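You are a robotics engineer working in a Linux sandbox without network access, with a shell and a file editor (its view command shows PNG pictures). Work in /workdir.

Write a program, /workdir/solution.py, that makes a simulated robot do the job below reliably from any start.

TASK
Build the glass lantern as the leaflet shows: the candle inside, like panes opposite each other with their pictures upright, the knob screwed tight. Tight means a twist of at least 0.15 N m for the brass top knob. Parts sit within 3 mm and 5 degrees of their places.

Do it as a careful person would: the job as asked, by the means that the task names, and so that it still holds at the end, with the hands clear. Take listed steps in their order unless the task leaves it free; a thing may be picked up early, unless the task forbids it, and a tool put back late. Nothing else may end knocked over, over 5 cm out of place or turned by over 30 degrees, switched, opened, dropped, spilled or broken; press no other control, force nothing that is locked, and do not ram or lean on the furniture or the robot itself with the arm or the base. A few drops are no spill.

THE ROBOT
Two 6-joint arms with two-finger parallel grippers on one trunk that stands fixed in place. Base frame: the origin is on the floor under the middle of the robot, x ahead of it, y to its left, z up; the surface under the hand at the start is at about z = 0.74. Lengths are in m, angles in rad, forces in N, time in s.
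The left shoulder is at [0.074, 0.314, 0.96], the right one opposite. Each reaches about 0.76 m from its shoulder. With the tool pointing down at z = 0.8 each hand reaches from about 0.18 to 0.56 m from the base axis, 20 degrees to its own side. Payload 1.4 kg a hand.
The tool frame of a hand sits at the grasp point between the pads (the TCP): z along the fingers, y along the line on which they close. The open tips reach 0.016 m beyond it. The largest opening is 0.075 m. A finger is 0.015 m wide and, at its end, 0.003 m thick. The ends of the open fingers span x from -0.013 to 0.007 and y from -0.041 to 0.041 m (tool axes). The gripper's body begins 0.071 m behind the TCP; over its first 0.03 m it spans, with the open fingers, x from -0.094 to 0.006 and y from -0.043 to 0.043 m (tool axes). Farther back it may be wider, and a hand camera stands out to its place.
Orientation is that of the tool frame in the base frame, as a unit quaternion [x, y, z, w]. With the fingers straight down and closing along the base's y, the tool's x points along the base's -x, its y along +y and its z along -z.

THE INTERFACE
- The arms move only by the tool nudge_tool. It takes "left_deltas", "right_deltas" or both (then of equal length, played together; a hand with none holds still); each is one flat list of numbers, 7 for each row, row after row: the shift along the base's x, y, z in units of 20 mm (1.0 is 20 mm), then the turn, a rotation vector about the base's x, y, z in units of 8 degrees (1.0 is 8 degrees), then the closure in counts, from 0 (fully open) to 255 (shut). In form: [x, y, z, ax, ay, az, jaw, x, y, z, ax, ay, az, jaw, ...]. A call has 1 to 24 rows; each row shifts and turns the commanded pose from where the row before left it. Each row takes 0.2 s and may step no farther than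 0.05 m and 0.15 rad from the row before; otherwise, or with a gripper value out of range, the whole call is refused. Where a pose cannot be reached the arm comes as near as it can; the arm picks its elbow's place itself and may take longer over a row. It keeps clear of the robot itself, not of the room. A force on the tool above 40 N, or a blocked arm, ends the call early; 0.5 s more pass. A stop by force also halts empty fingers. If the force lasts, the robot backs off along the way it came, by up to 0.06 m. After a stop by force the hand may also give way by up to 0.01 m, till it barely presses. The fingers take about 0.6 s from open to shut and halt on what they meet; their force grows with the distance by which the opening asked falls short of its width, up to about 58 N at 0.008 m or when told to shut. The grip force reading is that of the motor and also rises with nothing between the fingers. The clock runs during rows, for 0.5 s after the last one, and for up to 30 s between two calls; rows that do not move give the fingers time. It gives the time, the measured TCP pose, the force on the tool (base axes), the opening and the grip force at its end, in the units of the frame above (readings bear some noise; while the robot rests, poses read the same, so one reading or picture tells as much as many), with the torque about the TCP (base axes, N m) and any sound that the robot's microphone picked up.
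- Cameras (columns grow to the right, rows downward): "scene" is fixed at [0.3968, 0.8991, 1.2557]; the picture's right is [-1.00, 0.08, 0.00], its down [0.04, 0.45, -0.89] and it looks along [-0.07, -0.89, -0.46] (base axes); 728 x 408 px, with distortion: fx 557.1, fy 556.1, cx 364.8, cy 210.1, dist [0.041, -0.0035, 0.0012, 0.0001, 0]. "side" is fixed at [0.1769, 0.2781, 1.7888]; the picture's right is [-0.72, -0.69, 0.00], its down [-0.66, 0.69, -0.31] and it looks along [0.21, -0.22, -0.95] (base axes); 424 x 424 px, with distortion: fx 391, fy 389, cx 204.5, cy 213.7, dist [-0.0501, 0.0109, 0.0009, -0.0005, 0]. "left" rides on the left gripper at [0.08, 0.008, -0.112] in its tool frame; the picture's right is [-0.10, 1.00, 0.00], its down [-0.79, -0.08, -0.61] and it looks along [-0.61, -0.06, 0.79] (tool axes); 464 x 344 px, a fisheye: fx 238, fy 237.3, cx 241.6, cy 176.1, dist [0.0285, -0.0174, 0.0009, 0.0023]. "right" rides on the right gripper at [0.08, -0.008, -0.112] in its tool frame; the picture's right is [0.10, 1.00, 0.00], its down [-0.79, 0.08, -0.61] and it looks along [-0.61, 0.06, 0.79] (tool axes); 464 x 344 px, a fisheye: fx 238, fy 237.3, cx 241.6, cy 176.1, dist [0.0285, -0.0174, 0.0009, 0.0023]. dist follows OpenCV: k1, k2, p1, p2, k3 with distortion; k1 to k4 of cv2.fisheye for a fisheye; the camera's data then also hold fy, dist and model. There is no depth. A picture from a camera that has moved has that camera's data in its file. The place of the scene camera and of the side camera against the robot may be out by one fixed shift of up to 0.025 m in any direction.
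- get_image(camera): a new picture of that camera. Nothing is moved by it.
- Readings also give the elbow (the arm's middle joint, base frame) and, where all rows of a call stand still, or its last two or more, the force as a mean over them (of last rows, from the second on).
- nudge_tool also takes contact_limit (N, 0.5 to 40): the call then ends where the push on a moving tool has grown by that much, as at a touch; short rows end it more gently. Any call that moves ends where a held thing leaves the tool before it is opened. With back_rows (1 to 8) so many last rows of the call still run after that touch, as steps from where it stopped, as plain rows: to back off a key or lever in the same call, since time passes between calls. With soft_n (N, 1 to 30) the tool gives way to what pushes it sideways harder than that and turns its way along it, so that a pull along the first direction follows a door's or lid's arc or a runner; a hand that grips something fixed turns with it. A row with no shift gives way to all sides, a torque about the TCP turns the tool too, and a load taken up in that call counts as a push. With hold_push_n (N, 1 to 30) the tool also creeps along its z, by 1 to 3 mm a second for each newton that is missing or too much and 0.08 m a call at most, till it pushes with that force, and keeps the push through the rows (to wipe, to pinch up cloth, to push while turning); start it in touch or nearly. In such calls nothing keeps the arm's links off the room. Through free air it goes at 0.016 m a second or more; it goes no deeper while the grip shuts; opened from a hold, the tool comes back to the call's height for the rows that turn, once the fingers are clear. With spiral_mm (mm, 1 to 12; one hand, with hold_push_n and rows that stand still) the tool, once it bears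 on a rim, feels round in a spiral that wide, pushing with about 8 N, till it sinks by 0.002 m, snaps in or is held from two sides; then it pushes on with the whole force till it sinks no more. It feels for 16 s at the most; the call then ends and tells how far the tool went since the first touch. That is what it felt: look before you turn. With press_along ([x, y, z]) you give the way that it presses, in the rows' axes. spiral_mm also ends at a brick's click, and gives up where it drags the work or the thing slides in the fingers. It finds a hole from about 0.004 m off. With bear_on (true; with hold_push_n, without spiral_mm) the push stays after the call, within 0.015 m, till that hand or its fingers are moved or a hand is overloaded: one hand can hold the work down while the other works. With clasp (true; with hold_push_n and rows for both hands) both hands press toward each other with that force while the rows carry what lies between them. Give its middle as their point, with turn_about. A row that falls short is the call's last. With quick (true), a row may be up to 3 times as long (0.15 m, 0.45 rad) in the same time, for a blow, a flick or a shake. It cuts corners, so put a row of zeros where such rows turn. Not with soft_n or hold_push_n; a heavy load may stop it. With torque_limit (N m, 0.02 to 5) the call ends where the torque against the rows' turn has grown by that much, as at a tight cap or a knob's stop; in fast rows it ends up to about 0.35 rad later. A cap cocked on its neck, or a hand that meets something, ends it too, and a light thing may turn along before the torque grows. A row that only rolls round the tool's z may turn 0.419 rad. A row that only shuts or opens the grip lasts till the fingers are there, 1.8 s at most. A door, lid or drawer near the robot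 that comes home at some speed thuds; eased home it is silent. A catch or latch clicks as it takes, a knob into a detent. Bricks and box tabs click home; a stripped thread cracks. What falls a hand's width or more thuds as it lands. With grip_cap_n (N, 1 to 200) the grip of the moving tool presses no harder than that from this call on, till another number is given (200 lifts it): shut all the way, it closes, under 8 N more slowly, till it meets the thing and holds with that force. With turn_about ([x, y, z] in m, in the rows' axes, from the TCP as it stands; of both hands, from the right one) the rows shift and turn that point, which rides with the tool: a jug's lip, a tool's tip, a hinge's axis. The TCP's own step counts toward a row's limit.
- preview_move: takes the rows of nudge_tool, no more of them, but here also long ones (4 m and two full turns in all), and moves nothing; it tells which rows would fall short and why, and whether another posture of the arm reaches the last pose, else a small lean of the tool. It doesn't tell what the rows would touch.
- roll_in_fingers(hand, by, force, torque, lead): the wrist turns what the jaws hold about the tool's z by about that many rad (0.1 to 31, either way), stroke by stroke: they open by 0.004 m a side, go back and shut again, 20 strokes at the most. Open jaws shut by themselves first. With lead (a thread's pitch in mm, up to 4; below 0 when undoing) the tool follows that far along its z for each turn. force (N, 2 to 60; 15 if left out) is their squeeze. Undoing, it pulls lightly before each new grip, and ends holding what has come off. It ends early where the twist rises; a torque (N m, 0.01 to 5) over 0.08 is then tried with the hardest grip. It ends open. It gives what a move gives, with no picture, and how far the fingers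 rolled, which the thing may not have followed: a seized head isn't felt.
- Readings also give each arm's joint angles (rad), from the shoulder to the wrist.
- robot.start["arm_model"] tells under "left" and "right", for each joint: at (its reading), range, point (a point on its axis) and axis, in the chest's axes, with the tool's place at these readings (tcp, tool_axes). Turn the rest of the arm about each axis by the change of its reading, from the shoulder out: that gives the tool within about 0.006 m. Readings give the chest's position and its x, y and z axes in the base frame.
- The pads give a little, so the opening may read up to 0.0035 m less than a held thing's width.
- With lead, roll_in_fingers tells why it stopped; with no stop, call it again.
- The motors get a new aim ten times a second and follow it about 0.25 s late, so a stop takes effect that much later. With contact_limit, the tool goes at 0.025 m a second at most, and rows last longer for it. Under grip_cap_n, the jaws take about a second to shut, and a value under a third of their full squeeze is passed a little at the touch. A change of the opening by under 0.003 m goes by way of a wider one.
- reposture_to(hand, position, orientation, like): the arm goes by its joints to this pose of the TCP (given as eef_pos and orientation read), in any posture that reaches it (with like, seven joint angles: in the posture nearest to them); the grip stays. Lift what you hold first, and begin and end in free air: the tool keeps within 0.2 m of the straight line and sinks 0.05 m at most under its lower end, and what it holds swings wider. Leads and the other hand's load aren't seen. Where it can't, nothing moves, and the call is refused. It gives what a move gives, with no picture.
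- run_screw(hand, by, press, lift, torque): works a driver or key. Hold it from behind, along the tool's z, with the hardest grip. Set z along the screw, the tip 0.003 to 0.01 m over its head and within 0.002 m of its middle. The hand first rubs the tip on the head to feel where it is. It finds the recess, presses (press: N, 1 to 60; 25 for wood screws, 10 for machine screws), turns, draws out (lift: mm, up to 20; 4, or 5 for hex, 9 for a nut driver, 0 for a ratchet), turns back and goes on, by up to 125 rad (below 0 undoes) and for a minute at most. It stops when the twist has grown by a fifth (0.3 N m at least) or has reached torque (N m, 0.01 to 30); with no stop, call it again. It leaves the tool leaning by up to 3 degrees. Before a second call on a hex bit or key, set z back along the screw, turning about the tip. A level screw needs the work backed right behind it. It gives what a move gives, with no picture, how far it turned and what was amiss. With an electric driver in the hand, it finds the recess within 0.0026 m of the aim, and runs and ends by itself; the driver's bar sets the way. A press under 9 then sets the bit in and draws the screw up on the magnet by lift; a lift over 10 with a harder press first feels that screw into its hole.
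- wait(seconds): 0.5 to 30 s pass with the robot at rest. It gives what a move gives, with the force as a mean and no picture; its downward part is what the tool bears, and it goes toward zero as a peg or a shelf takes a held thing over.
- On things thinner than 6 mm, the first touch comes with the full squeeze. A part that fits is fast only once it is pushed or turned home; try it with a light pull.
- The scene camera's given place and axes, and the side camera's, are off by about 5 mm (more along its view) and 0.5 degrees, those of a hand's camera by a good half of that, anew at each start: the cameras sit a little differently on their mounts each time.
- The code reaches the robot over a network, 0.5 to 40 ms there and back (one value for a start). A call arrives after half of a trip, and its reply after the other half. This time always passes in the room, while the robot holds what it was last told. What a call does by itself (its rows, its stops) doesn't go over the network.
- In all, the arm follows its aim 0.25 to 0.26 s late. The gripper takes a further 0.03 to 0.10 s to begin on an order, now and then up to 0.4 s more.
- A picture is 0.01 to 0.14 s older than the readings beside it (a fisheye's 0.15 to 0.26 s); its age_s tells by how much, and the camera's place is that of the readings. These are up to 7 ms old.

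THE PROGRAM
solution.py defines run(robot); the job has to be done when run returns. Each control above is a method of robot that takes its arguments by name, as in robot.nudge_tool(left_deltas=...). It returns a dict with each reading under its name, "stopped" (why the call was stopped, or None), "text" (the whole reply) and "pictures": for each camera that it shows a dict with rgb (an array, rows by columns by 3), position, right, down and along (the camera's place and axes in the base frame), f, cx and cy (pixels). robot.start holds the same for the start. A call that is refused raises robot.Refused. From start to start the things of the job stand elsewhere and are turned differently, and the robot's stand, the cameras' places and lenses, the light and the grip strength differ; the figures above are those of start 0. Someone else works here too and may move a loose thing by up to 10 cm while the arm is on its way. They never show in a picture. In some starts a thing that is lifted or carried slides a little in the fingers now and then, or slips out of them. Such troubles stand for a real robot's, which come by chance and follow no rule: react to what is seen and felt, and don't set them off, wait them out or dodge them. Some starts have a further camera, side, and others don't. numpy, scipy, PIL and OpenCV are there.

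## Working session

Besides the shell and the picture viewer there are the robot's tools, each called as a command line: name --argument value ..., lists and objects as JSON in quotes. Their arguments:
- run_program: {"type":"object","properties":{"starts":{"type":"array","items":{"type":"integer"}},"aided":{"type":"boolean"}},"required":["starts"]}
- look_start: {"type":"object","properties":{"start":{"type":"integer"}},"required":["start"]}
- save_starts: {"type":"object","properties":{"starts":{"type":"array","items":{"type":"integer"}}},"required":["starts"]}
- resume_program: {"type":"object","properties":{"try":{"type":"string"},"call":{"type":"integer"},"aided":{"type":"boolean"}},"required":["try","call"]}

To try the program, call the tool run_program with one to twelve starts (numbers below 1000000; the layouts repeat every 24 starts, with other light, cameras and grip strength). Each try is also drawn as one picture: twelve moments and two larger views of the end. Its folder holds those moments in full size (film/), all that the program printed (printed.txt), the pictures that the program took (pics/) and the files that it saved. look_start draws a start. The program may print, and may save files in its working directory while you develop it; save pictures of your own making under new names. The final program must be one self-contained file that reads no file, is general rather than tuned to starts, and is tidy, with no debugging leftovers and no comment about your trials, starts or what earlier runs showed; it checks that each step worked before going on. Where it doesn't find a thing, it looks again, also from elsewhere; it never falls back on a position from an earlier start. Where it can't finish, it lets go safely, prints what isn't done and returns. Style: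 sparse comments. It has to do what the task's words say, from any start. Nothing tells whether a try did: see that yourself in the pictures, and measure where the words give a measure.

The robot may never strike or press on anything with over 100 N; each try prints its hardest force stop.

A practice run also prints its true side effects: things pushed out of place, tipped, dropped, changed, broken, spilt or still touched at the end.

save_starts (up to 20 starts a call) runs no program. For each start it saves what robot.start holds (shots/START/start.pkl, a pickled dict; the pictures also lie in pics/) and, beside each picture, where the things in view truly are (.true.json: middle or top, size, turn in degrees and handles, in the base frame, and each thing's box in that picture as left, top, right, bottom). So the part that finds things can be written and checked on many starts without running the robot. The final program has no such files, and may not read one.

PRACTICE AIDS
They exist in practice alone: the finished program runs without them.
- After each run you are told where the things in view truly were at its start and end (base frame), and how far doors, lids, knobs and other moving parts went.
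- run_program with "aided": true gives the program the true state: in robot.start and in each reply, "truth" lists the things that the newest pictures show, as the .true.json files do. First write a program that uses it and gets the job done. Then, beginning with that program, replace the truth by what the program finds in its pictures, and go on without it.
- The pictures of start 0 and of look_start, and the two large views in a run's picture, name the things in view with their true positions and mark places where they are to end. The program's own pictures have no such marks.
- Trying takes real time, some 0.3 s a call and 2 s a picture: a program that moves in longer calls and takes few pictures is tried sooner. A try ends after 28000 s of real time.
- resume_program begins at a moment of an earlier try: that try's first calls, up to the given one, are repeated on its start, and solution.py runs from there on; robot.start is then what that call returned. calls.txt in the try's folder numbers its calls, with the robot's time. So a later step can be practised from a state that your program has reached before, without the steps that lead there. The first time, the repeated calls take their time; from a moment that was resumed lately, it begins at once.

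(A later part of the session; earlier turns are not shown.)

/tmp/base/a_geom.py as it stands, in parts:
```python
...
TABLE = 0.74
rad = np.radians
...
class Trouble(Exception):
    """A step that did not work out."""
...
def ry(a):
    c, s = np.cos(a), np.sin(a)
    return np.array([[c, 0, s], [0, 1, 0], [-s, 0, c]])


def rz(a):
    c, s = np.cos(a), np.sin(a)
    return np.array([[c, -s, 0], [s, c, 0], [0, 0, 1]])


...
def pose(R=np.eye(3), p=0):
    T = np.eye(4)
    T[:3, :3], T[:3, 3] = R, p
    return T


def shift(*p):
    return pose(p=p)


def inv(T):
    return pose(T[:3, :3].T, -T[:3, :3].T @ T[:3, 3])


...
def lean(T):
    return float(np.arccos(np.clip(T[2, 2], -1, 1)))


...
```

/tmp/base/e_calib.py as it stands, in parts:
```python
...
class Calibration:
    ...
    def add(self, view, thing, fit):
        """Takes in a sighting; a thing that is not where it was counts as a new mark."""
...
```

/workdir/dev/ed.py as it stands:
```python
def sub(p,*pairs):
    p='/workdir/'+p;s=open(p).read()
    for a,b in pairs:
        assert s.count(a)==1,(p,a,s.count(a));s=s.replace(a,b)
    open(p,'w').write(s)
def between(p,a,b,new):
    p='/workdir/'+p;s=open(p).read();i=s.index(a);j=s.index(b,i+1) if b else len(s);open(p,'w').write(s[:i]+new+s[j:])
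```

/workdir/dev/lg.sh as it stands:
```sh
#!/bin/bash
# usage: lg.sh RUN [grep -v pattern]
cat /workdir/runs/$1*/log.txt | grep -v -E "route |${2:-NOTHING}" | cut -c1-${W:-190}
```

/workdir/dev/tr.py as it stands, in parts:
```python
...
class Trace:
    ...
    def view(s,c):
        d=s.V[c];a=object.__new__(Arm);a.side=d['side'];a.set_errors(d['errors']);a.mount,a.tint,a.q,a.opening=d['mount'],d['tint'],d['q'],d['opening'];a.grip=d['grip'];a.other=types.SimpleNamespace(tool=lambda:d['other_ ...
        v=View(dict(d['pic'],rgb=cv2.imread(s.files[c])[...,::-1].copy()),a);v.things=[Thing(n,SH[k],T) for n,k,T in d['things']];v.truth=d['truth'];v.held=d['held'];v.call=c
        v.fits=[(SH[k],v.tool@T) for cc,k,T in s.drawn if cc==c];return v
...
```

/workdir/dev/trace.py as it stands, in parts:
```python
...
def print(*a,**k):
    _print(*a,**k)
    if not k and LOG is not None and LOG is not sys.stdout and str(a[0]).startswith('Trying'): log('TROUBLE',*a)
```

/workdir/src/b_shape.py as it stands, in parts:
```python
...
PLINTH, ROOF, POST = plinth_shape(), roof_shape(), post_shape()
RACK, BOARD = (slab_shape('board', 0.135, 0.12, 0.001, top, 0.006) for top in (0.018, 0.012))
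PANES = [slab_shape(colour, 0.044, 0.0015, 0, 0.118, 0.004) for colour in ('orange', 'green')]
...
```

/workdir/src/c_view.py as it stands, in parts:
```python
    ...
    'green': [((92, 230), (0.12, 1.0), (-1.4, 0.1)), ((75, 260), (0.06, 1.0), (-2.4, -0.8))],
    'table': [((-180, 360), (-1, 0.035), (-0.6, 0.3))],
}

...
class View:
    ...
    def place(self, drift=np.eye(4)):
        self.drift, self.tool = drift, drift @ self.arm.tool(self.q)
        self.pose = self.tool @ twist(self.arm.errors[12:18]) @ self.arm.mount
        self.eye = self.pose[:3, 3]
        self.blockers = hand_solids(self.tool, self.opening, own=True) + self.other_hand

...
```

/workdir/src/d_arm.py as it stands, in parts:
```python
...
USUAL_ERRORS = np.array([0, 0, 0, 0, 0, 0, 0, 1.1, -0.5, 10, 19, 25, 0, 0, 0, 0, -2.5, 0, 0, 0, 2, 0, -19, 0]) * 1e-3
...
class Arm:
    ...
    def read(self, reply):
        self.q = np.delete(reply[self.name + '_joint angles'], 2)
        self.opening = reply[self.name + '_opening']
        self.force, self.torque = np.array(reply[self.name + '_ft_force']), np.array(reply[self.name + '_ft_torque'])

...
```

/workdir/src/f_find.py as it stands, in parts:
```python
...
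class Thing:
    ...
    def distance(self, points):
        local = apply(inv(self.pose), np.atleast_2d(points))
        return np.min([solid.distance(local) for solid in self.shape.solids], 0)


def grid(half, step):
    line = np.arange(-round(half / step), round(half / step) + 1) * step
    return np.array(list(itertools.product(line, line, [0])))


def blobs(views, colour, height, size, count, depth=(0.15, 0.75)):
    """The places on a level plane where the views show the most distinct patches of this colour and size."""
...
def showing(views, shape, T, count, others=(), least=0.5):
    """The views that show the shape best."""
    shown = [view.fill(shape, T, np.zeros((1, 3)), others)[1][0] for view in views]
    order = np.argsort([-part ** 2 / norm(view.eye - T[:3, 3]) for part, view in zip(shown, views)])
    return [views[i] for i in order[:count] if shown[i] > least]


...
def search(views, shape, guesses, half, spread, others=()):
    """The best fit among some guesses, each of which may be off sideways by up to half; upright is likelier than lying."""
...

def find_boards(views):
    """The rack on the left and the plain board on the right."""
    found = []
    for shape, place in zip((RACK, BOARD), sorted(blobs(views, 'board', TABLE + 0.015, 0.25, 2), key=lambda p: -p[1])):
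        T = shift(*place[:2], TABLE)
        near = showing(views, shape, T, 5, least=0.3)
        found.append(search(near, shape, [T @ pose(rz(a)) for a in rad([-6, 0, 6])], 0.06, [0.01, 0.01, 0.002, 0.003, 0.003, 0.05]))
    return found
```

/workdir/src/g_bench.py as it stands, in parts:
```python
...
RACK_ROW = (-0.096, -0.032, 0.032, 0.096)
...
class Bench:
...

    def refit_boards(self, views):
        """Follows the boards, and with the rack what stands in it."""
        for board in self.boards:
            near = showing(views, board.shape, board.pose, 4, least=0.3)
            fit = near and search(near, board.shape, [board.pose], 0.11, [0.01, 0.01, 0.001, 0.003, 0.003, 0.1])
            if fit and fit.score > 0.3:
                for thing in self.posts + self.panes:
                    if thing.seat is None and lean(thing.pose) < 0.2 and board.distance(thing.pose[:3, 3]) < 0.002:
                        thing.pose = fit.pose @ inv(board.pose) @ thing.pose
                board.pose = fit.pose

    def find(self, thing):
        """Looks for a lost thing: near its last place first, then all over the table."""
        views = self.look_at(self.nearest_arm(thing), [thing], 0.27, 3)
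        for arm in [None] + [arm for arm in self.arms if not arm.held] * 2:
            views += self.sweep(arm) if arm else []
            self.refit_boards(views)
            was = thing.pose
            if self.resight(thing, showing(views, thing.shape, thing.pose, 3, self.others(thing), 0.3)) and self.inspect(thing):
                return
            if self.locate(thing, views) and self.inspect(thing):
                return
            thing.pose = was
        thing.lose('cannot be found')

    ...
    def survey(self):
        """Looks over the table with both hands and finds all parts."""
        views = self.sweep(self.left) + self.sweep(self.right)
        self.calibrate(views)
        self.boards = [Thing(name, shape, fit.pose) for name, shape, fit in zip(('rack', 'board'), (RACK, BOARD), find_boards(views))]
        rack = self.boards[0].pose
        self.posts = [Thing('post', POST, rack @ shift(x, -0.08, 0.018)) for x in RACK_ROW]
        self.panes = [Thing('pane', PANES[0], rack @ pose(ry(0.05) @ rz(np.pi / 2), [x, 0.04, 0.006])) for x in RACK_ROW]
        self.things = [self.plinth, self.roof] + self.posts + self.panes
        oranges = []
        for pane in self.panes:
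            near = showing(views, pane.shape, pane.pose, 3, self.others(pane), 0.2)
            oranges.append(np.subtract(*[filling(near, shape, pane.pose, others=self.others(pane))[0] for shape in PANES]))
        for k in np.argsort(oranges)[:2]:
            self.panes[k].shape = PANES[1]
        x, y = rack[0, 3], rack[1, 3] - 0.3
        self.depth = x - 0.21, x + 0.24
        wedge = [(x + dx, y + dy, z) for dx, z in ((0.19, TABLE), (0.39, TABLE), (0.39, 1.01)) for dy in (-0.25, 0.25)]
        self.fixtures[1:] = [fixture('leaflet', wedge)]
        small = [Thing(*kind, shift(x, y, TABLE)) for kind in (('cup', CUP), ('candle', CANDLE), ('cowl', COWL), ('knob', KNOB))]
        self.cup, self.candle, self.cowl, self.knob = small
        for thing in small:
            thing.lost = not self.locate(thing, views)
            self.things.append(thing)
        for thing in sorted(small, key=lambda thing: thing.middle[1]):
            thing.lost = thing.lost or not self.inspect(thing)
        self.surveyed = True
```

View /workdir/v/a.png

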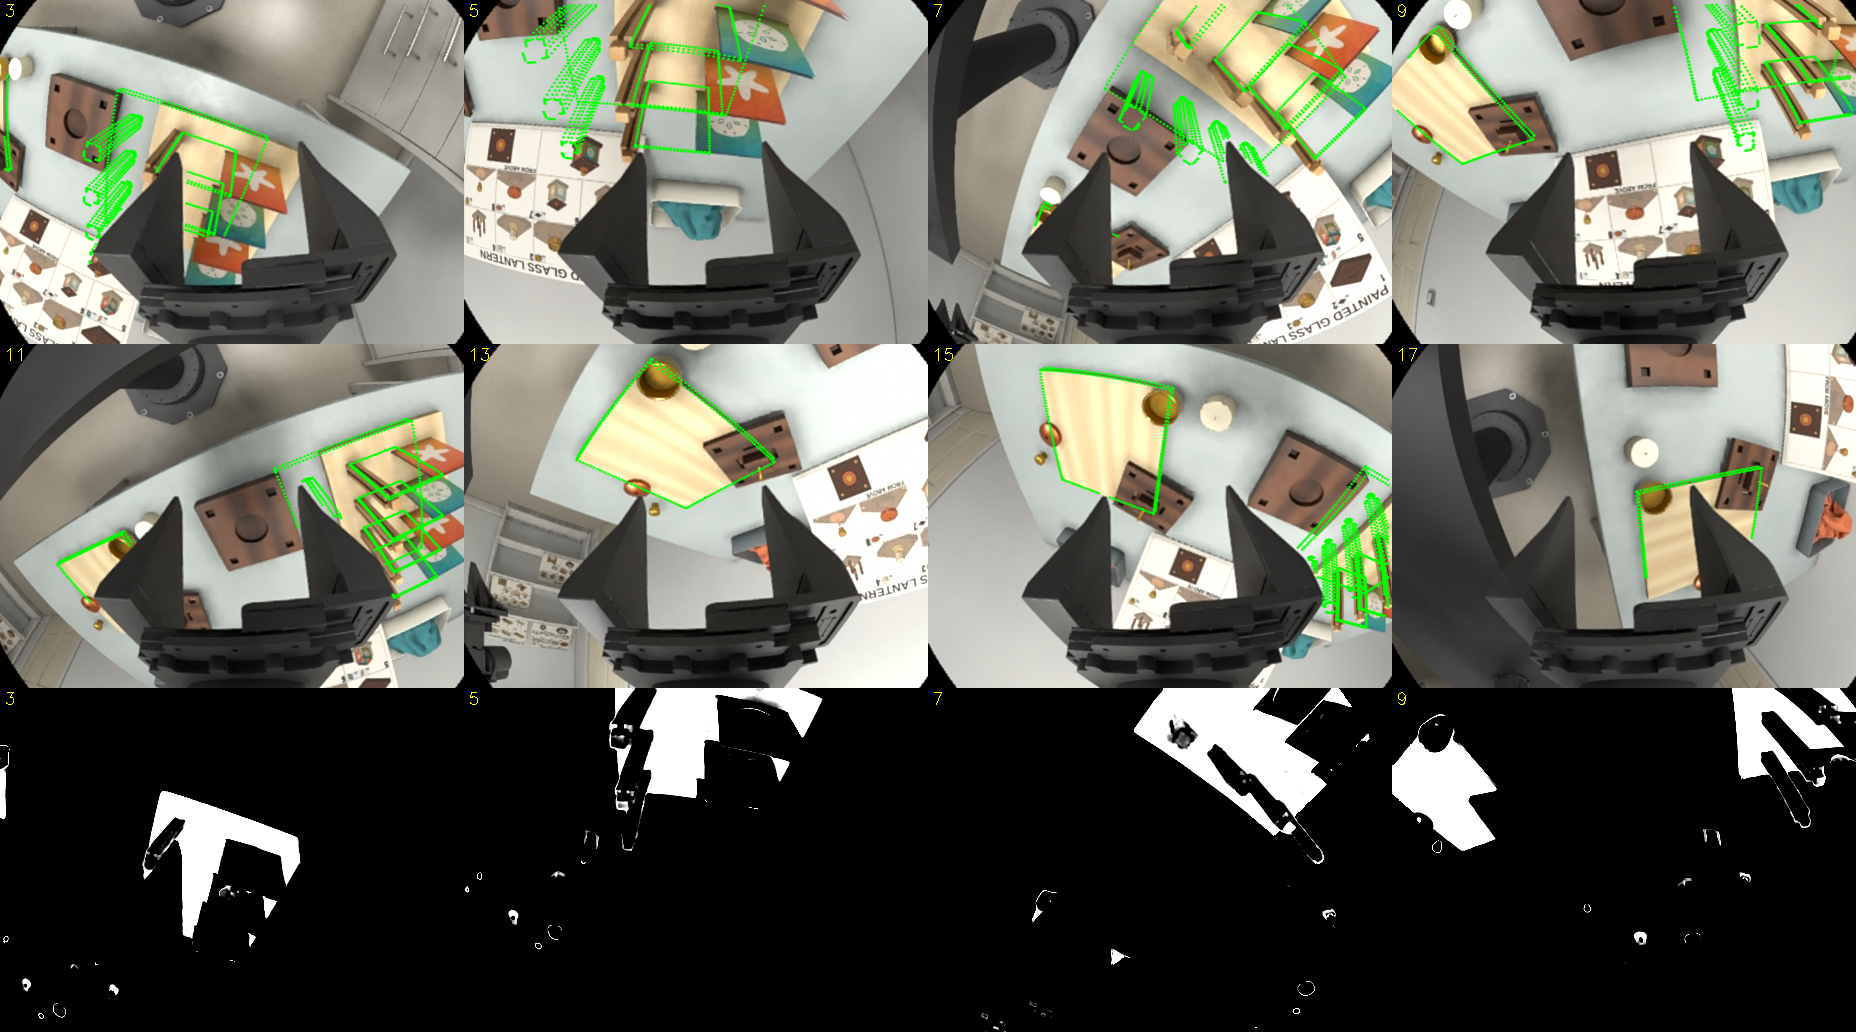

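```bash
cd /workdir; export OMP_NUM_THREADS=1; grep -n "'table'" src/*.py; python - <<'E'
exec(open('/workdir/dev/ed.py').read())
between('src/f_find.py','def find_boards(views):',None,'''def find_board(views, board, stock):
    """The best fit of a board near its pose, or None; what stands in it goes along and hides much of it."""
    def refit(T, angles, half):
        others = [Thing(thing.name, thing.shape, T @ inv(board.pose) @ thing.pose) for thing in stock]
        return search(near, board.shape, [T @ pose(rz(a)) for a in rad(angles)], half, [0.01, 0.01, 0.002, 0.003, 0.003, 0.05], others)

    near = showing(views, board.shape, board.pose, 5, least=0.3)
    fits = [refit(shift(*offset) @ board.pose, (0, -6, 6), 0.04) for offset in grid(0.06, 0.06) if near]
    fits = [refit(fit.pose, (0,), 0.01) for fit in sorted(fits, key=lambda fit: -fit.score)[:3]]
    return max((fit for fit in fits if fit.score > 0.3), key=lambda fit: fit.score, default=None)
''')
between('src/g_bench.py','    def refit_boards(self, views):','    def find(self, thing):','''    def refit_boards(self, views):
        """Follows the boards, and with the rack what stands in it; tells whether both show."""
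        fits = []
        for board in self.boards:
            stock = [thing for thing in self.posts + self.panes if lean(thing.pose) < 0.2 and board.distance(thing.pose[:3, 3]) < 0.002]
            fits.append(find_board(views, board, stock))
            moved = fits[-1].pose @ inv(board.pose) if fits[-1] else np.eye(4)
            for thing in stock + [board]:
                thing.pose = moved @ thing.pose
        return len(fits) == 2 and all(fits)

''')
sub('src/g_bench.py',('''        self.boards = [Thing(name, shape, fit.pose) for name, shape, fit in zip(('rack', 'board'), (RACK, BOARD), find_boards(views))]
        rack = self.boards[0].pose
''','''        right, rack = (shift(*place[:2], TABLE) for place in sorted(blobs(views, 'board', TABLE + 0.015, 0.25, 2), key=lambda place: place[1]))
        self.boards = [Thing('rack', RACK, rack), Thing('board', BOARD, right)]
'''),('''        oranges = []
''','''        if not self.refit_boards(views):
            raise Trouble('the boards do not show')
        oranges = []
'''),("x, y = rack[0, 3], rack[1, 3] - 0.3","x, y = self.boards[0].pose[:2, 3] - [0, 0.3]"))
sub('src/c_view.py',("    'table': [((-180, 360), (-1, 0.035), (-0.6, 0.3))],\n",""))
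E
cat > dev/boards.py <<'E'
import sys,time,os
sys.argv=['x'];exec(open('/workdir/dev/tr.py').read())
np.set_printoptions(precision=1,suppress=True,linewidth=200)
seen=set();_fb=find_board
def find_board(*a):
    f=_fb(*a);S.append(f and '%.2f m%.2f'%(f.score,f.match));return f
for d in sorted(glob.glob('/workdir/runs/0[3-9]*'))[::-1][int(os.environ['K'])::2]:
    s=d.split('start')[1]
    if s in seen or not os.path.exists(d+'/trace.pkl'): continue
    try: t=Trace(os.path.basename(d))
    except Exception as e: continue
    if not t.V or min(t.V)>5: continue
    seen.add(s);C=[c for c in sorted(t.V) if np.allclose(t.V[c]['errors'],USUAL_ERRORS)]
    for c in C:
        k=[x for x in sorted(t.V) if x not in C and t.V[x]['side']==t.V[c]['side']][0]
        for a in('errors','mount','tint'): t.V[c][a]=t.V[k][a]
    views=[t.view(c) for c in C];B=object.__new__(Bench);S=[]
    right, rack = (shift(*place[:2], TABLE) for place in sorted(blobs(views, 'board', TABLE + 0.015, 0.25, 2), key=lambda place: place[1]))
    B.boards = [Thing('rack', RACK, rack), Thing('board', BOARD, right)]
    B.posts = [Thing('post', POST, rack @ shift(x, -0.08, 0.018)) for x in RACK_ROW]
    B.panes = [Thing('pane', PANES[0], rack @ pose(ry(0.05) @ rz(np.pi / 2), [x, 0.04, 0.006])) for x in RACK_ROW]
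    t0=time.process_time();ok=B.refit_boards(views)
    T={x['name']:np.array(x['centre']) for v in views for x in v.truth}
    if 'pane board' in T: print(s,ok,S,'blob',(rack[:2,3]-T['pane board'][:2])*1e3,(right[:2,3]-T['roof board'][:2])*1e3,'err',(B.boards[0].pose[:2,3]-T['pane board'][:2])*1e3,(B.boards[1].pose[:2,3]-T['roof board'][:2])*1e3,'%.1fs'%(time.process_time()-t0),flush=True)
E
(K=0 timeout 560 python dev/boards.py > /tmp/b0.txt 2>&1 &) ; K=1 timeout 560 python dev/boards.py > /tmp/b1.txt 2>&1; sleep 10; cat /tmp/b0.txt /tmp/b1.txt
```

```text
src/c_view.py:15:    'table': [((-180, 360), (-1, 0.035), (-0.6, 0.3))],
95 True ['0.61 m0.67', '0.50 m0.59'] blob [-33. -25.] [-27. -16.] err [ 0.8 -0.3] [ 0.2 -0. ] 10.5s
88 True ['0.60 m0.64', '0.33 m0.49'] blob [-29. -17.] [-28. -45.] err [-0.1 -1.6] [-1.3  5.1] 10.6s
84 True ['0.67 m0.74', '0.36 m0.55'] blob [-22. -17.] [-26. -36.] err [-1.7 -0.1] [-0.7  0.2] 10.2s
79 True ['0.60 m0.66', '0.39 m0.56'] blob [-36. -20.] [-41. -29.] err [ 1.6 -1. ] [ 0.8 -1.8] 10.2s
77 True ['0.67 m0.74', '0.37 m0.57'] blob [-38. -30.] [-63.   5.] err [-2.1  1.9] [-1.4  0.4] 10.7s
74 True ['0.64 m0.75', '0.39 m0.56'] blob [-37. -29.] [-53. -20.] err [-2.5  0.2] [-0.7  0.7] 11.2s
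71 False [None, None] blob [-38. -40.] [-12. -21.] err [-38. -40.] [-12. -21.] 11.1s
69 True ['0.66 m0.75', '0.49 m0.66'] blob [-38. -20.] [-58. -26.] err [0.3 0.7] [ 0.6 -0.6] 10.7s
67 True ['0.63 m0.69', '0.51 m0.73'] blob [-22. -19.] [-58. -10.] err [-0.2 -2.5] [-1.  -0.7] 9.2s
65 True ['0.75 m0.82', '0.42 m0.68'] blob [-33. -25.] [-50. -23.] err [-0.6  0.6] [ 0.3 -0.2] 10.6s
60 True ['0.73 m0.79', '0.40 m0.61'] blob [-22. -17.] [-21. -41.] err [-0.9  0.5] [-0.9 -0. ] 10.8s
55 True ['0.56 m0.64', '0.38 m0.55'] blob [-35. -20.] [-46. -30.] err [ 2.7 -2.4] [ 0.6 -1.6] 12.1s
62 True ['0.62 m0.69', '0.48 m0.62'] blob [-33. -30.] [-23. -20.] err [-2.4  1.1] [ 0.6 -0.2] 11.9s
58 True ['0.68 m0.73', '0.45 m0.57'] blob [-33. -25.] [-28. -10.] err [-0.2 -0.4] [ 1.5 -1. ] 11.5s
56 True ['0.79 m0.87', '0.53 m0.59'] blob [-15. -24.] [-19. -10.] err [-0.2 -0.4] [-0.6 -0. ] 11.1s
53 True ['0.59 m0.64', '0.39 m0.61'] blob [-43. -30.] [-63.  10.] err [ 0.2 -1. ] [-1.4 -0.8] 11.4s
51 True ['0.69 m0.76', '0.52 m0.63'] blob [-28. -25.] [-18. -10.] err [0.1 0.2] [ 1.2 -1. ] 10.4s
49 True ['0.69 m0.75', '0.42 m0.55'] blob [-38. -30.] [-33. -25.] err [-0.3 -1. ] [1.4 0.2] 10.6s
94 True ['0.77 m0.81', '0.44 m0.56'] blob [-31. -34.] [-18. -15.] err [ 2.2 -0.3] [-0.5 -0. ] 10.4s
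85 True ['0.66 m0.74', '0.60 m0.71'] blob [-38. -30.] [-28.   0.] err [-0.4  0.2] [ 0.9 -0.2] 10.8s
82 True ['0.68 m0.75', '0.44 m0.55'] blob [-28. -30.] [-28. -10.] err [ 0.3 -0.8] [ 1.1 -0.9] 10.4s
78 True ['0.77 m0.84', '0.43 m0.62'] blob [-39. -35.] [27. 25.] err [-0.4  0.1] [-0.5 -0.4] 9.6s
76 True ['0.68 m0.74', '0.36 m0.45'] blob [-23. -28.] [-28. -10.] err [ 3.1 -1.8] [ 0.  -2.9] 9.4s
73 True ['0.69 m0.78', '0.40 m0.53'] blob [-43. -30.] [-33. -25.] err [-0.7  0.5] [0.2 0.1] 10.3s
72 True ['0.61 m0.68', '0.42 m0.56'] blob [-32. -20.] [-43. -30.] err [-1.5  1.8] [-1.2 -0.5] 10.3s
70 True ['0.73 m0.79', '0.39 m0.48'] blob [-36. -34.] [-18. -15.] err [ 1.8 -1.3] [ 0.4 -2.5] 10.7s
68 True ['0.67 m0.73', '0.40 m0.63'] blob [-28. -21.] [ 42. -30.] err [-2.2 -0.5] [ 1.1 -0.8] 10.1s
66 False ['0.56 m0.60', None] blob [-32. -28.] [-33. -25.] err [ 3.5 -2.4] [-33. -25.] 10.6s
64 True ['0.69 m0.76', '0.45 m0.65'] blob [-24. -17.] [-28. -45.] err [ 1.6 -0.4] [0.  0.7] 10.8s
58 True ['0.72 m0.78', '0.45 m0.56'] blob [-28. -25.] [-28. -10.] err [-0.7 -0.7] [ 1.3 -0.3] 11.3s
63 True ['0.66 m0.72', '0.40 m0.54'] blob [-19. -27.] [-3.  5.] err [ 0.3 -2.3] [-1.6 -1.4] 11.2s
61 True ['0.60 m0.69', '0.59 m0.70'] blob [-38. -30.] [-28.   0.] err [-0.5  1.4] [2.3 0.6] 11.4s
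59 True ['0.72 m0.77', '0.38 m0.63'] blob [-26. -30.] [52. -5.] err [1.8 0.8] [0.7 0.7] 10.9s
57 True ['0.71 m0.76', '0.49 m0.61'] blob [-23. -20.] [-63. -25.] err [-1.   2.3] [-0.1  0. ] 10.6s
54 True ['0.69 m0.77', '0.43 m0.62'] blob [-39. -35.] [27. 25.] err [-1.3 -0.5] [-0.1 -0.4] 10.5s
52 True ['0.69 m0.75', '0.45 m0.56'] blob [-28. -28.] [-23. -10.] err [0.6 1.5] [-1.5  0.2] 9.8s
49 True ['0.70 m0.76', '0.45 m0.58'] blob [-38. -30.] [-33. -25.] err [ 0.7 -0.7] [ 2.7 -0.3] 10.8s
50 True ['0.62 m0.68', '0.46 m0.65'] blob [-37. -29.] [-53. -20.] err [-0.1 -0.7] [0.  0.4] 11.1s
48 True ['0.71 m0.76', '0.37 m0.49'] blob [-31. -25.] [-38. -30.] err [3.  0.8] [ 0.5 -0.6] 10.7s
```

```bash
cd /workdir; export OMP_NUM_THREADS=1; sed -i 's/fit for fit in fits if fit.score > 0.3), key/fit for fit in fits if fit.score > 0.2), key/' src/f_find.py; sed -i "s#for d in sorted(glob.glob('/workdir/runs/0\[3-9\]\*'))\[::-1\]\[int(os.environ\['K'\])::2\]:#for d in [glob.glob('/workdir/runs/'+r)[0] for r in os.environ['R'].split()]:#" dev/boards.py; R="037_start71 037_start66" python dev/boards.py; head -20 runs/037_start71/log.txt | cut -c1-150; W=200 dev/lg.sh 041_start76 | awk '$1>=535 && $1<=660' | grep -v -E "slide|  work" | head -50
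```

```text
71 False [None, '0.22 m0.41'] blob [-38. -40.] [-12. -21.] err [-38. -40.] [-1.4 -3.8] 10.1s
66 True ['0.56 m0.60', '0.29 m0.50'] blob [-32. -28.] [-33. -25.] err [ 3.5 -2.4] [-2.6 -4.4] 9.6s
34   locate cup True 16 err[0.6 1.2 -3.2] t21/18 1.2s
34   locate candle True 16 err[-0.7 1.8 0.4] t0/0 1.4s
34   locate cowl True 16 err[-1.0 -1.6 0.8] t0/0 0.5s
34   locate knob True 16 err[-4.6 -3.0 1.2] t0/0 1.3s
37   route 3 0.1s
40   resight cup True m0.49 f0.92 n271 err[1.6 -0.2 -5.5] t19/18 0.3s
40   route 2 0.1s
42   route 2 0.1s
44   resight candle True m0.64 f0.90 n175 err[-0.3 4.8 -0.7] t1/0 0.6s
48   resight cowl True m0.49 f0.94 n165 err[-3.0 1.4 -0.1] t0/0 0.3s
52   resight knob True m0.64 f0.94 n79 err[-3.3 0.4 0.6] t0/0 0.5s
52 STEP 0 done; resume at call 51 clock 101 cpu 18
52 plinth err[-1.1 -1.6 0.4] t0/0; roof err[-2.6 0.7 0.3] t6/6; cup err[1.6 -0.2 -5.5] t19/18; candle err[-0.3 4.8 -0.7] t1/0; cowl err[-3.0 1.4 -0.1]
52  sites 387 [('0.49', [], '[370.0 90.0 740.0][0.0 0.0 30.0]')] 5.0s
52  pick plinth left cost 0.49 pitch -0 lean 0
53   route 2 0.1s
55   resight plinth True m0.85 f0.65 n326 err[-2.9 0.8 0.2] t0/0 0.1s
57   resight plinth True m0.69 f0.63 n304 err[-4.0 1.9 -0.0] t1/0 0.1s
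65   held plinth m82 n258 g[-1.9 46.5 32.0][-0.3 -0.0 0.1] op43.1 err[-4.1 0.9 1.5] t1/1
65   route 2 0.1s
535  inserted [0.0 0.9 0.8][-0.1 -0.4 0.1] F [ 0.1 -0.1  3.5]
539   misfit roof m0.74 n771 [0.3 0.6 0.9][-0.0 -0.3 -0.2] true [1.0 -0.1 0.0] t0
539 STEP 12 done; resume at call 537 clock 818 cpu 9
539  pick cowl right cost 1.00 pitch -30 lean 0
542   resight cowl True m0.82 f0.92 n89 err[-4.0 -0.7 1.2] t1/0 0.1s
544   resight cowl True m0.72 f0.95 n88 err[-4.6 -0.1 1.9] t0/0 0.1s
551 TROUBLE Trying again: the cowl was missed.
557   resight cowl True m0.66 f0.98 n260 err[-2.1 1.0 1.2] t0/0 0.2s
561   resight cowl True m0.59 f0.97 n165 err[-3.9 2.2 1.2] t0/0 0.1s
561  pick cowl right cost 1.00 pitch -30 lean 0
563   resight cowl True m0.85 f0.92 n89 err[-4.6 0.2 1.6] t0/0 0.1s
565   resight cowl True m0.82 f0.95 n88 err[-7.5 -1.4 1.7] t0/0 0.1s
574 TROUBLE Trying again: the cowl was missed.
580   resight cowl True m0.60 f0.97 n260 err[-2.5 1.9 1.5] t0/0 0.2s
584   resight cowl True m0.54 f0.97 n164 err[-3.6 3.2 2.2] t1/0 0.1s
584  pick cowl right cost 1.01 pitch -30 lean 0
586   resight cowl True m0.91 f0.90 n89 err[-6.6 0.5 2.2] t0/0 0.1s
588   resight cowl True m0.82 f0.95 n88 err[-6.7 -0.4 2.3] t0/0 0.1s
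594 TROUBLE Trying again: the cowl was missed.
600   resight cowl True m0.68 f0.96 n260 err[-2.8 1.8 1.5] t0/0 0.2s
604   resight cowl True m0.71 f0.96 n164 err[-4.7 3.4 1.3] t0/0 0.2s
604  pick cowl right cost 0.99 pitch -30 lean 0
606   resight cowl True m0.86 f0.90 n88 err[-4.9 1.4 1.6] t0/0 0.1s
608   resight cowl True m0.81 f0.95 n88 err[-7.5 -0.3 1.5] t0/0 0.1s
618   held cowl m57 n74 g[-7.3 1.4 18.2][-0.1 -30.1 0.0] op53.4 err[-6.2 -0.1 1.9] t1/0
618  insert cowl
633  inserted [2.3 0.9 -0.6][0.1 -1.1 -0.4] F [-0.3  0.   2.5]
636   misfit cowl m0.55 n73 [3.0 0.9 -3.7][0.5 2.7 -0.0] true [0.4 0.8 0.0] t0
643   misfit cowl m0.51 n149 [-0.7 -0.4 -1.2][3.4 -6.1 -0.0] true [0.6 0.8 0.0] t0
643 TROUBLE Trying again: the cowl does not sit in its place.
651   resight cowl True m0.58 f0.95 n218 err[-1.8 0.8 -1.0] t0/0 0.3s
655   resight cowl True m0.65 f0.96 n143 err[-0.5 -0.9 -1.1] t0/0 0.2s
659   misfit cowl m0.67 n147 [0.9 1.0 0.5][2.4 -1.0 -0.0] true [0.4 0.9 0.0] t0
659 STEP 13 done; resume at call 658 clock 1025 cpu 2
659  pick knob right cost 0.57 pitch -0 lean 0
```

```bash
cd /workdir; W=170 dev/lg.sh 041_start79 | awk '$1>=605 && $1<=712' | grep -v -E "slide|  work" | head -30; echo; W=190 dev/lg.sh 041_start84 | awk '$1>=475 && $1<=560' | grep -v slide | head -40
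```

```text
605   misfit cowl m0.57 n73 [2.0 0.4 -3.5][0.9 5.1 -0.0] true [0.1 -1.3 0.0] t0
610   misfit cowl m0.67 n142 [-0.8 0.1 -0.7][1.6 1.2 -0.0] true [0.2 -0.8 0.0] t0
610 STEP 13 done; resume at call 609 clock 916 cpu 3
610  pick knob right cost 1.42 pitch 40 lean 0
612   resight knob False m0.14 f0.04 n37 err[1.8 -2.0 6.2] t26/0 0.1s
612 TROUBLE Trying again: the knob is not where it was.
620   resight knob True m0.49 f0.75 n134 err[0.9 -2.1 7.1] t24/0 0.5s
625   resight knob False m0.08 f0.02 n81 err[58.9 21.9 7.1] t24/0 0.3s
625   locate knob True 3 err[60.5 22.0 -0.3] t0/0 0.6s
629   resight knob False m0.08 f0.02 n82 err[62.5 22.0 -0.3] t0/0 0.4s
639   resight knob True m0.49 f0.75 n134 err[60.9 21.9 7.1] t24/0 0.4s
644   resight knob False m0.08 f0.02 n83 err[60.9 21.9 7.1] t24/0 0.4s
644   locate knob True 7 err[62.5 22.0 -0.3] t0/0 1.6s
648   resight knob False m0.08 f0.02 n88 err[62.5 24.0 -0.3] t0/0 0.4s
660   resight knob True m0.49 f0.75 n134 err[60.9 23.9 7.1] t24/0 0.5s
665   resight knob False m0.08 f0.02 n154 err[60.9 23.9 7.1] t24/0 0.4s
665   locate knob True 13 err[62.5 24.0 -0.3] t0/0 2.5s
669   resight knob False m0.08 f0.02 n89 err[62.5 24.0 -0.3] t0/0 0.4s
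678   resight knob True m0.49 f0.75 n134 err[60.9 23.9 7.1] t24/0 0.5s
683   resight knob False m0.07 f0.02 n83 err[60.9 23.9 7.1] t24/0 0.3s
683   locate knob True 17 err[62.5 24.0 -0.3] t0/0 2.4s
687   resight knob False m0.08 f0.02 n82 err[62.5 25.0 -0.3] t0/0 0.3s
699   resight knob True m0.49 f0.75 n134 err[60.9 24.9 7.1] t24/0 0.5s
704   resight knob False m0.09 f0.02 n83 err[60.9 24.9 7.1] t24/0 0.3s
704   locate knob True 23 err[62.5 25.0 -0.3] t0/0 2.6s
708   resight knob False m0.08 f0.02 n84 err[62.5 25.0 -0.3] t0/0 0.3s
708 TROUBLE Trying again: the knob cannot be found.

475   work 94 59 82 92 - | 94 - 48 74 74 off[-0.1 -0.1 0.3][0.0 -0.0 -0.2] rel[-0.2 -0.4 0.5] t0 m74 n14 g[-9.5 0.5 97.0][0.0 -20.2 0.1]
475  inserted [0.0 -0.4 0.3][0.0 -0.0 -0.1] F [-0.1 -0.5  6. ]
479   work 94 61 92 91 70 | 96 36 49 71 64 err[-1.0 -1.1 0.8] t0/0
479   misfit pane m0.62 n32 [0.0 0.1 0.6][-0.2 0.0 -0.0] true [0.2 -0.1 -0.3] t0
479 STEP 11 done; resume at call 477 clock 742 cpu 8
485   work 82 73 90 67 68 | 86 64 54 54 78 err[-0.7 0.4 0.7] t0/0
485   leaning None 3.7s true [0, 0, 0, 0]
485  pick roof right cost 0.75 pitch -10 lean 0
488   resight roof True m0.82 f0.90 n362 err[0.2 -0.7 -0.0] t0/0 0.1s
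490   resight roof True m0.81 f0.86 n337 err[0.2 -1.7 -0.3] t0/0 0.1s
497  insert roof
502   work 70 - 84 45 - | 88 69 69 36 35 off[-1.5 0.5 42.2][-0.2 0.3 -1.0] rel[-1.2 -1.5 -0.8] t1 m73 n601 g[-3.3 -0.4 30.4][-0.2 -9.9 -0.1]
506   work 68 - 83 50 - | 89 74 64 - 36 off[-0.5 0.2 16.6][0.2 0.2 -0.4] rel[-1.5 -2.7 -0.4] t0 m76 n673 g[-3.4 -0.4 30.6][-0.2 -10.2 -0.1]
509   work 71 - 84 64 - | 88 74 63 - 38 off[-0.3 0.6 10.9][0.1 0.2 -0.1] rel[-1.2 -1.9 -0.1] t0 m74 n671 g[-3.4 -0.4 30.6][-0.2 -10.2 -0.1]
512   work 65 - 81 66 - | 89 73 63 - 38 off[-1.3 -0.4 19.0][0.4 -0.0 -0.4] rel[-1.3 -1.5 -0.0] t0 m76 n666 g[-3.3 -0.3 30.5][-0.3 -10.0 -0.1]
515   work 60 - 81 67 - | 89 73 61 - 35 off[0.4 -0.8 16.4][-0.1 0.1 0.1] rel[-1.9 -1.8 -0.6] t0 m77 n670 g[-3.4 -0.3 30.5][-0.3 -10.1 -0.1]
518   work 75 - 51 66 - | 88 72 62 - 35 off[-0.0 1.1 11.1][-0.2 -0.5 0.2] rel[-1.7 -1.3 -0.9] t1 m72 n667 g[-3.4 -0.3 30.5][-0.3 -10.1 -0.1]
521   work 59 - 88 65 - | 89 74 63 - 35 off[0.8 0.9 19.2][-0.2 -0.1 -0.1] rel[-1.5 -1.5 -0.9] t0 m78 n660 g[-3.4 -0.3 30.7][-0.3 -10.0 -0.1]
524   work 35 - 41 62 - | 87 73 65 - 37 off[-3.5 3.5 15.4][-0.4 -0.3 -0.9] rel[-2.5 -1.1 -0.5] t0 m62 n670 g[-3.5 -0.2 30.8][-0.4 -10.0 -0.1]
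527   work 38 - 50 66 - | 87 74 63 - 34 off[-3.6 0.8 16.6][-0.5 -0.3 -0.0] rel[-3.5 -1.8 -0.4] t0 m60 n667 g[-3.4 -0.4 30.7][-0.2 -10.0 -0.1]
530   work 37 - 48 68 - | 88 73 63 - 34 off[-1.0 0.1 16.4][0.2 -0.3 0.1] rel[-2.3 -1.2 -0.6] t1 m62 n670 g[-3.4 -0.2 30.7][-0.4 -10.0 -0.1]
533   work 45 - 48 63 - | 88 74 63 - 33 off[0.9 -2.0 10.3][-0.1 -0.6 0.5] rel[-2.7 -1.7 -0.8] t0 m63 n670 g[-3.4 -0.2 30.7][-0.4 -10.0 -0.1]
536   work 51 - 53 61 - | 86 74 66 - 35 off[0.5 -2.1 9.5][0.3 -0.7 0.1] rel[-2.1 -1.8 -2.6] t1 m63 n670 g[-3.4 -0.2 30.7][-0.4 -10.0 -0.1]
539   work 47 - 52 63 - | 86 71 65 - 38 off[-2.5 -1.7 18.3][0.0 0.3 -0.2] rel[-2.9 -2.2 -1.8] t1 m61 n666 g[-3.4 -0.1 30.5][-0.4 -10.4 -0.1]
546   work 56 - 57 60 - | 87 71 64 - 33 off[1.6 -0.7 15.9][0.1 0.1 0.6] rel[-2.5 -1.6 -1.2] t1 m62 n671 g[-3.4 -0.1 30.5][-0.3 -10.4 -0.1]
549   work 57 - 52 60 - | 87 74 65 - 34 off[2.2 -0.1 10.1][-0.0 -0.5 -0.1] rel[-2.7 -2.0 -2.0] t0 m64 n671 g[-3.4 -0.1 30.5][-0.3 -10.4 -0.1]
552   work 63 - 51 61 - | 87 71 63 - 39 off[1.7 -0.7 10.1][0.2 -0.9 0.1] rel[-2.8 -1.7 -1.0] t0 m63 n670 g[-3.4 -0.1 30.5][-0.3 -10.4 -0.1]
555   work 45 - 53 58 - | 87 71 64 - 36 off[0.7 -0.8 17.6][-0.3 -0.0 -0.0] rel[-2.8 -2.1 -1.5] t1 m63 n669 g[-3.4 -0.1 30.5][-0.3 -10.5 -0.1]
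```

```bash
cd /workdir; export OMP_NUM_THREADS=1; grep -n "knob" runs/041_start79/log.txt | head -8 | cut -c1-260; python - <<'E'
import sys
sys.argv=['x'];exec(open('/workdir/dev/tr.py').read())
t=Trace('041_start79');last=None
for c in sorted(t.V):
    s=[(x['centre'],x['tilt']) for x in t.V[c]['truth'] if 'knob' in x['name']]
    if s and s!=last: print(c,s);last=s
print([c for c in t.V if 605<c<630])
E
python dev/tr.py 041_start79 a 3 4 500 612 620 625; python dev/tr.py 041_start84 b 2 2 0 505 506 526 527
```

```text
4:34   locate knob True 16 err[1.9 -5.1 -0.4] t0/0 1.1s
6:39   resight knob True m0.47 f0.85 n103 err[1.8 -2.0 6.2] t26/0 0.6s
14:51 plinth err[1.1 -0.1 -0.0] t0/0; roof err[-0.9 -0.0 0.9] t0/0; cup err[2.0 0.7 0.1] t1/0; candle err[0.7 -3.5 0.8] t0/0; cowl err[0.9 -4.6 -0.4] t0/0; knob err[1.8 -2.0 6.2] t26/0;
294:610  pick knob right cost 1.42 pitch 40 lean 0
295:612   resight knob False m0.14 f0.04 n37 err[1.8 -2.0 6.2] t26/0 0.1s
296:612 TROUBLE Trying again: the knob is not where it was.
297:620   resight knob True m0.49 f0.75 n134 err[0.9 -2.1 7.1] t24/0 0.5s
298:625   resight knob False m0.08 f0.02 n81 err[58.9 21.9 7.1] t24/0 0.3s
3 [([0.575, -0.519, 0.754], 0)]
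623 [([0.517, -0.543, 0.754], 0)]
627 [([0.515, -0.542, 0.754], 0)]
629 [([0.515, -0.543, 0.754], 0)]
648 [([0.515, -0.545, 0.754], 0)]
687 [([0.515, -0.546, 0.754], 0)]
736 [([0.515, -0.546, 0.775], 0)]
739 [([0.335, -0.035, 0.973], 2)]
743 [([0.337, -0.032, 0.964], 2)]
745 [([0.337, -0.031, 0.958], 2)]
747 [([0.336, -0.031, 0.961], 2)]
749 [([0.336, -0.031, 0.967], 2)]
753 [([0.336, -0.032, 0.963], 2)]
755 [([0.336, -0.033, 0.954], 1)]
760 [([0.337, -0.033, 0.957], 0)]
767 [([0.337, -0.033, 0.954], 0)]
777 [([0.337, -0.032, 0.953], 0)]
788 [([0.338, -0.033, 0.953], 0)]
797 [([0.337, -0.032, 0.952], 0)]
808 [([0.338, -0.033, 0.951], 0)]
818 [([0.337, -0.033, 0.951], 0)]
829 [([0.337, -0.033, 0.95], 0)]
837 [([0.337, -0.033, 0.949], 0)]
847 [([0.338, -0.033, 0.949], 0)]
857 [([0.337, -0.032, 0.948], 0)]
[607, 610, 612, 615, 618, 620, 623, 625, 627, 629]
```

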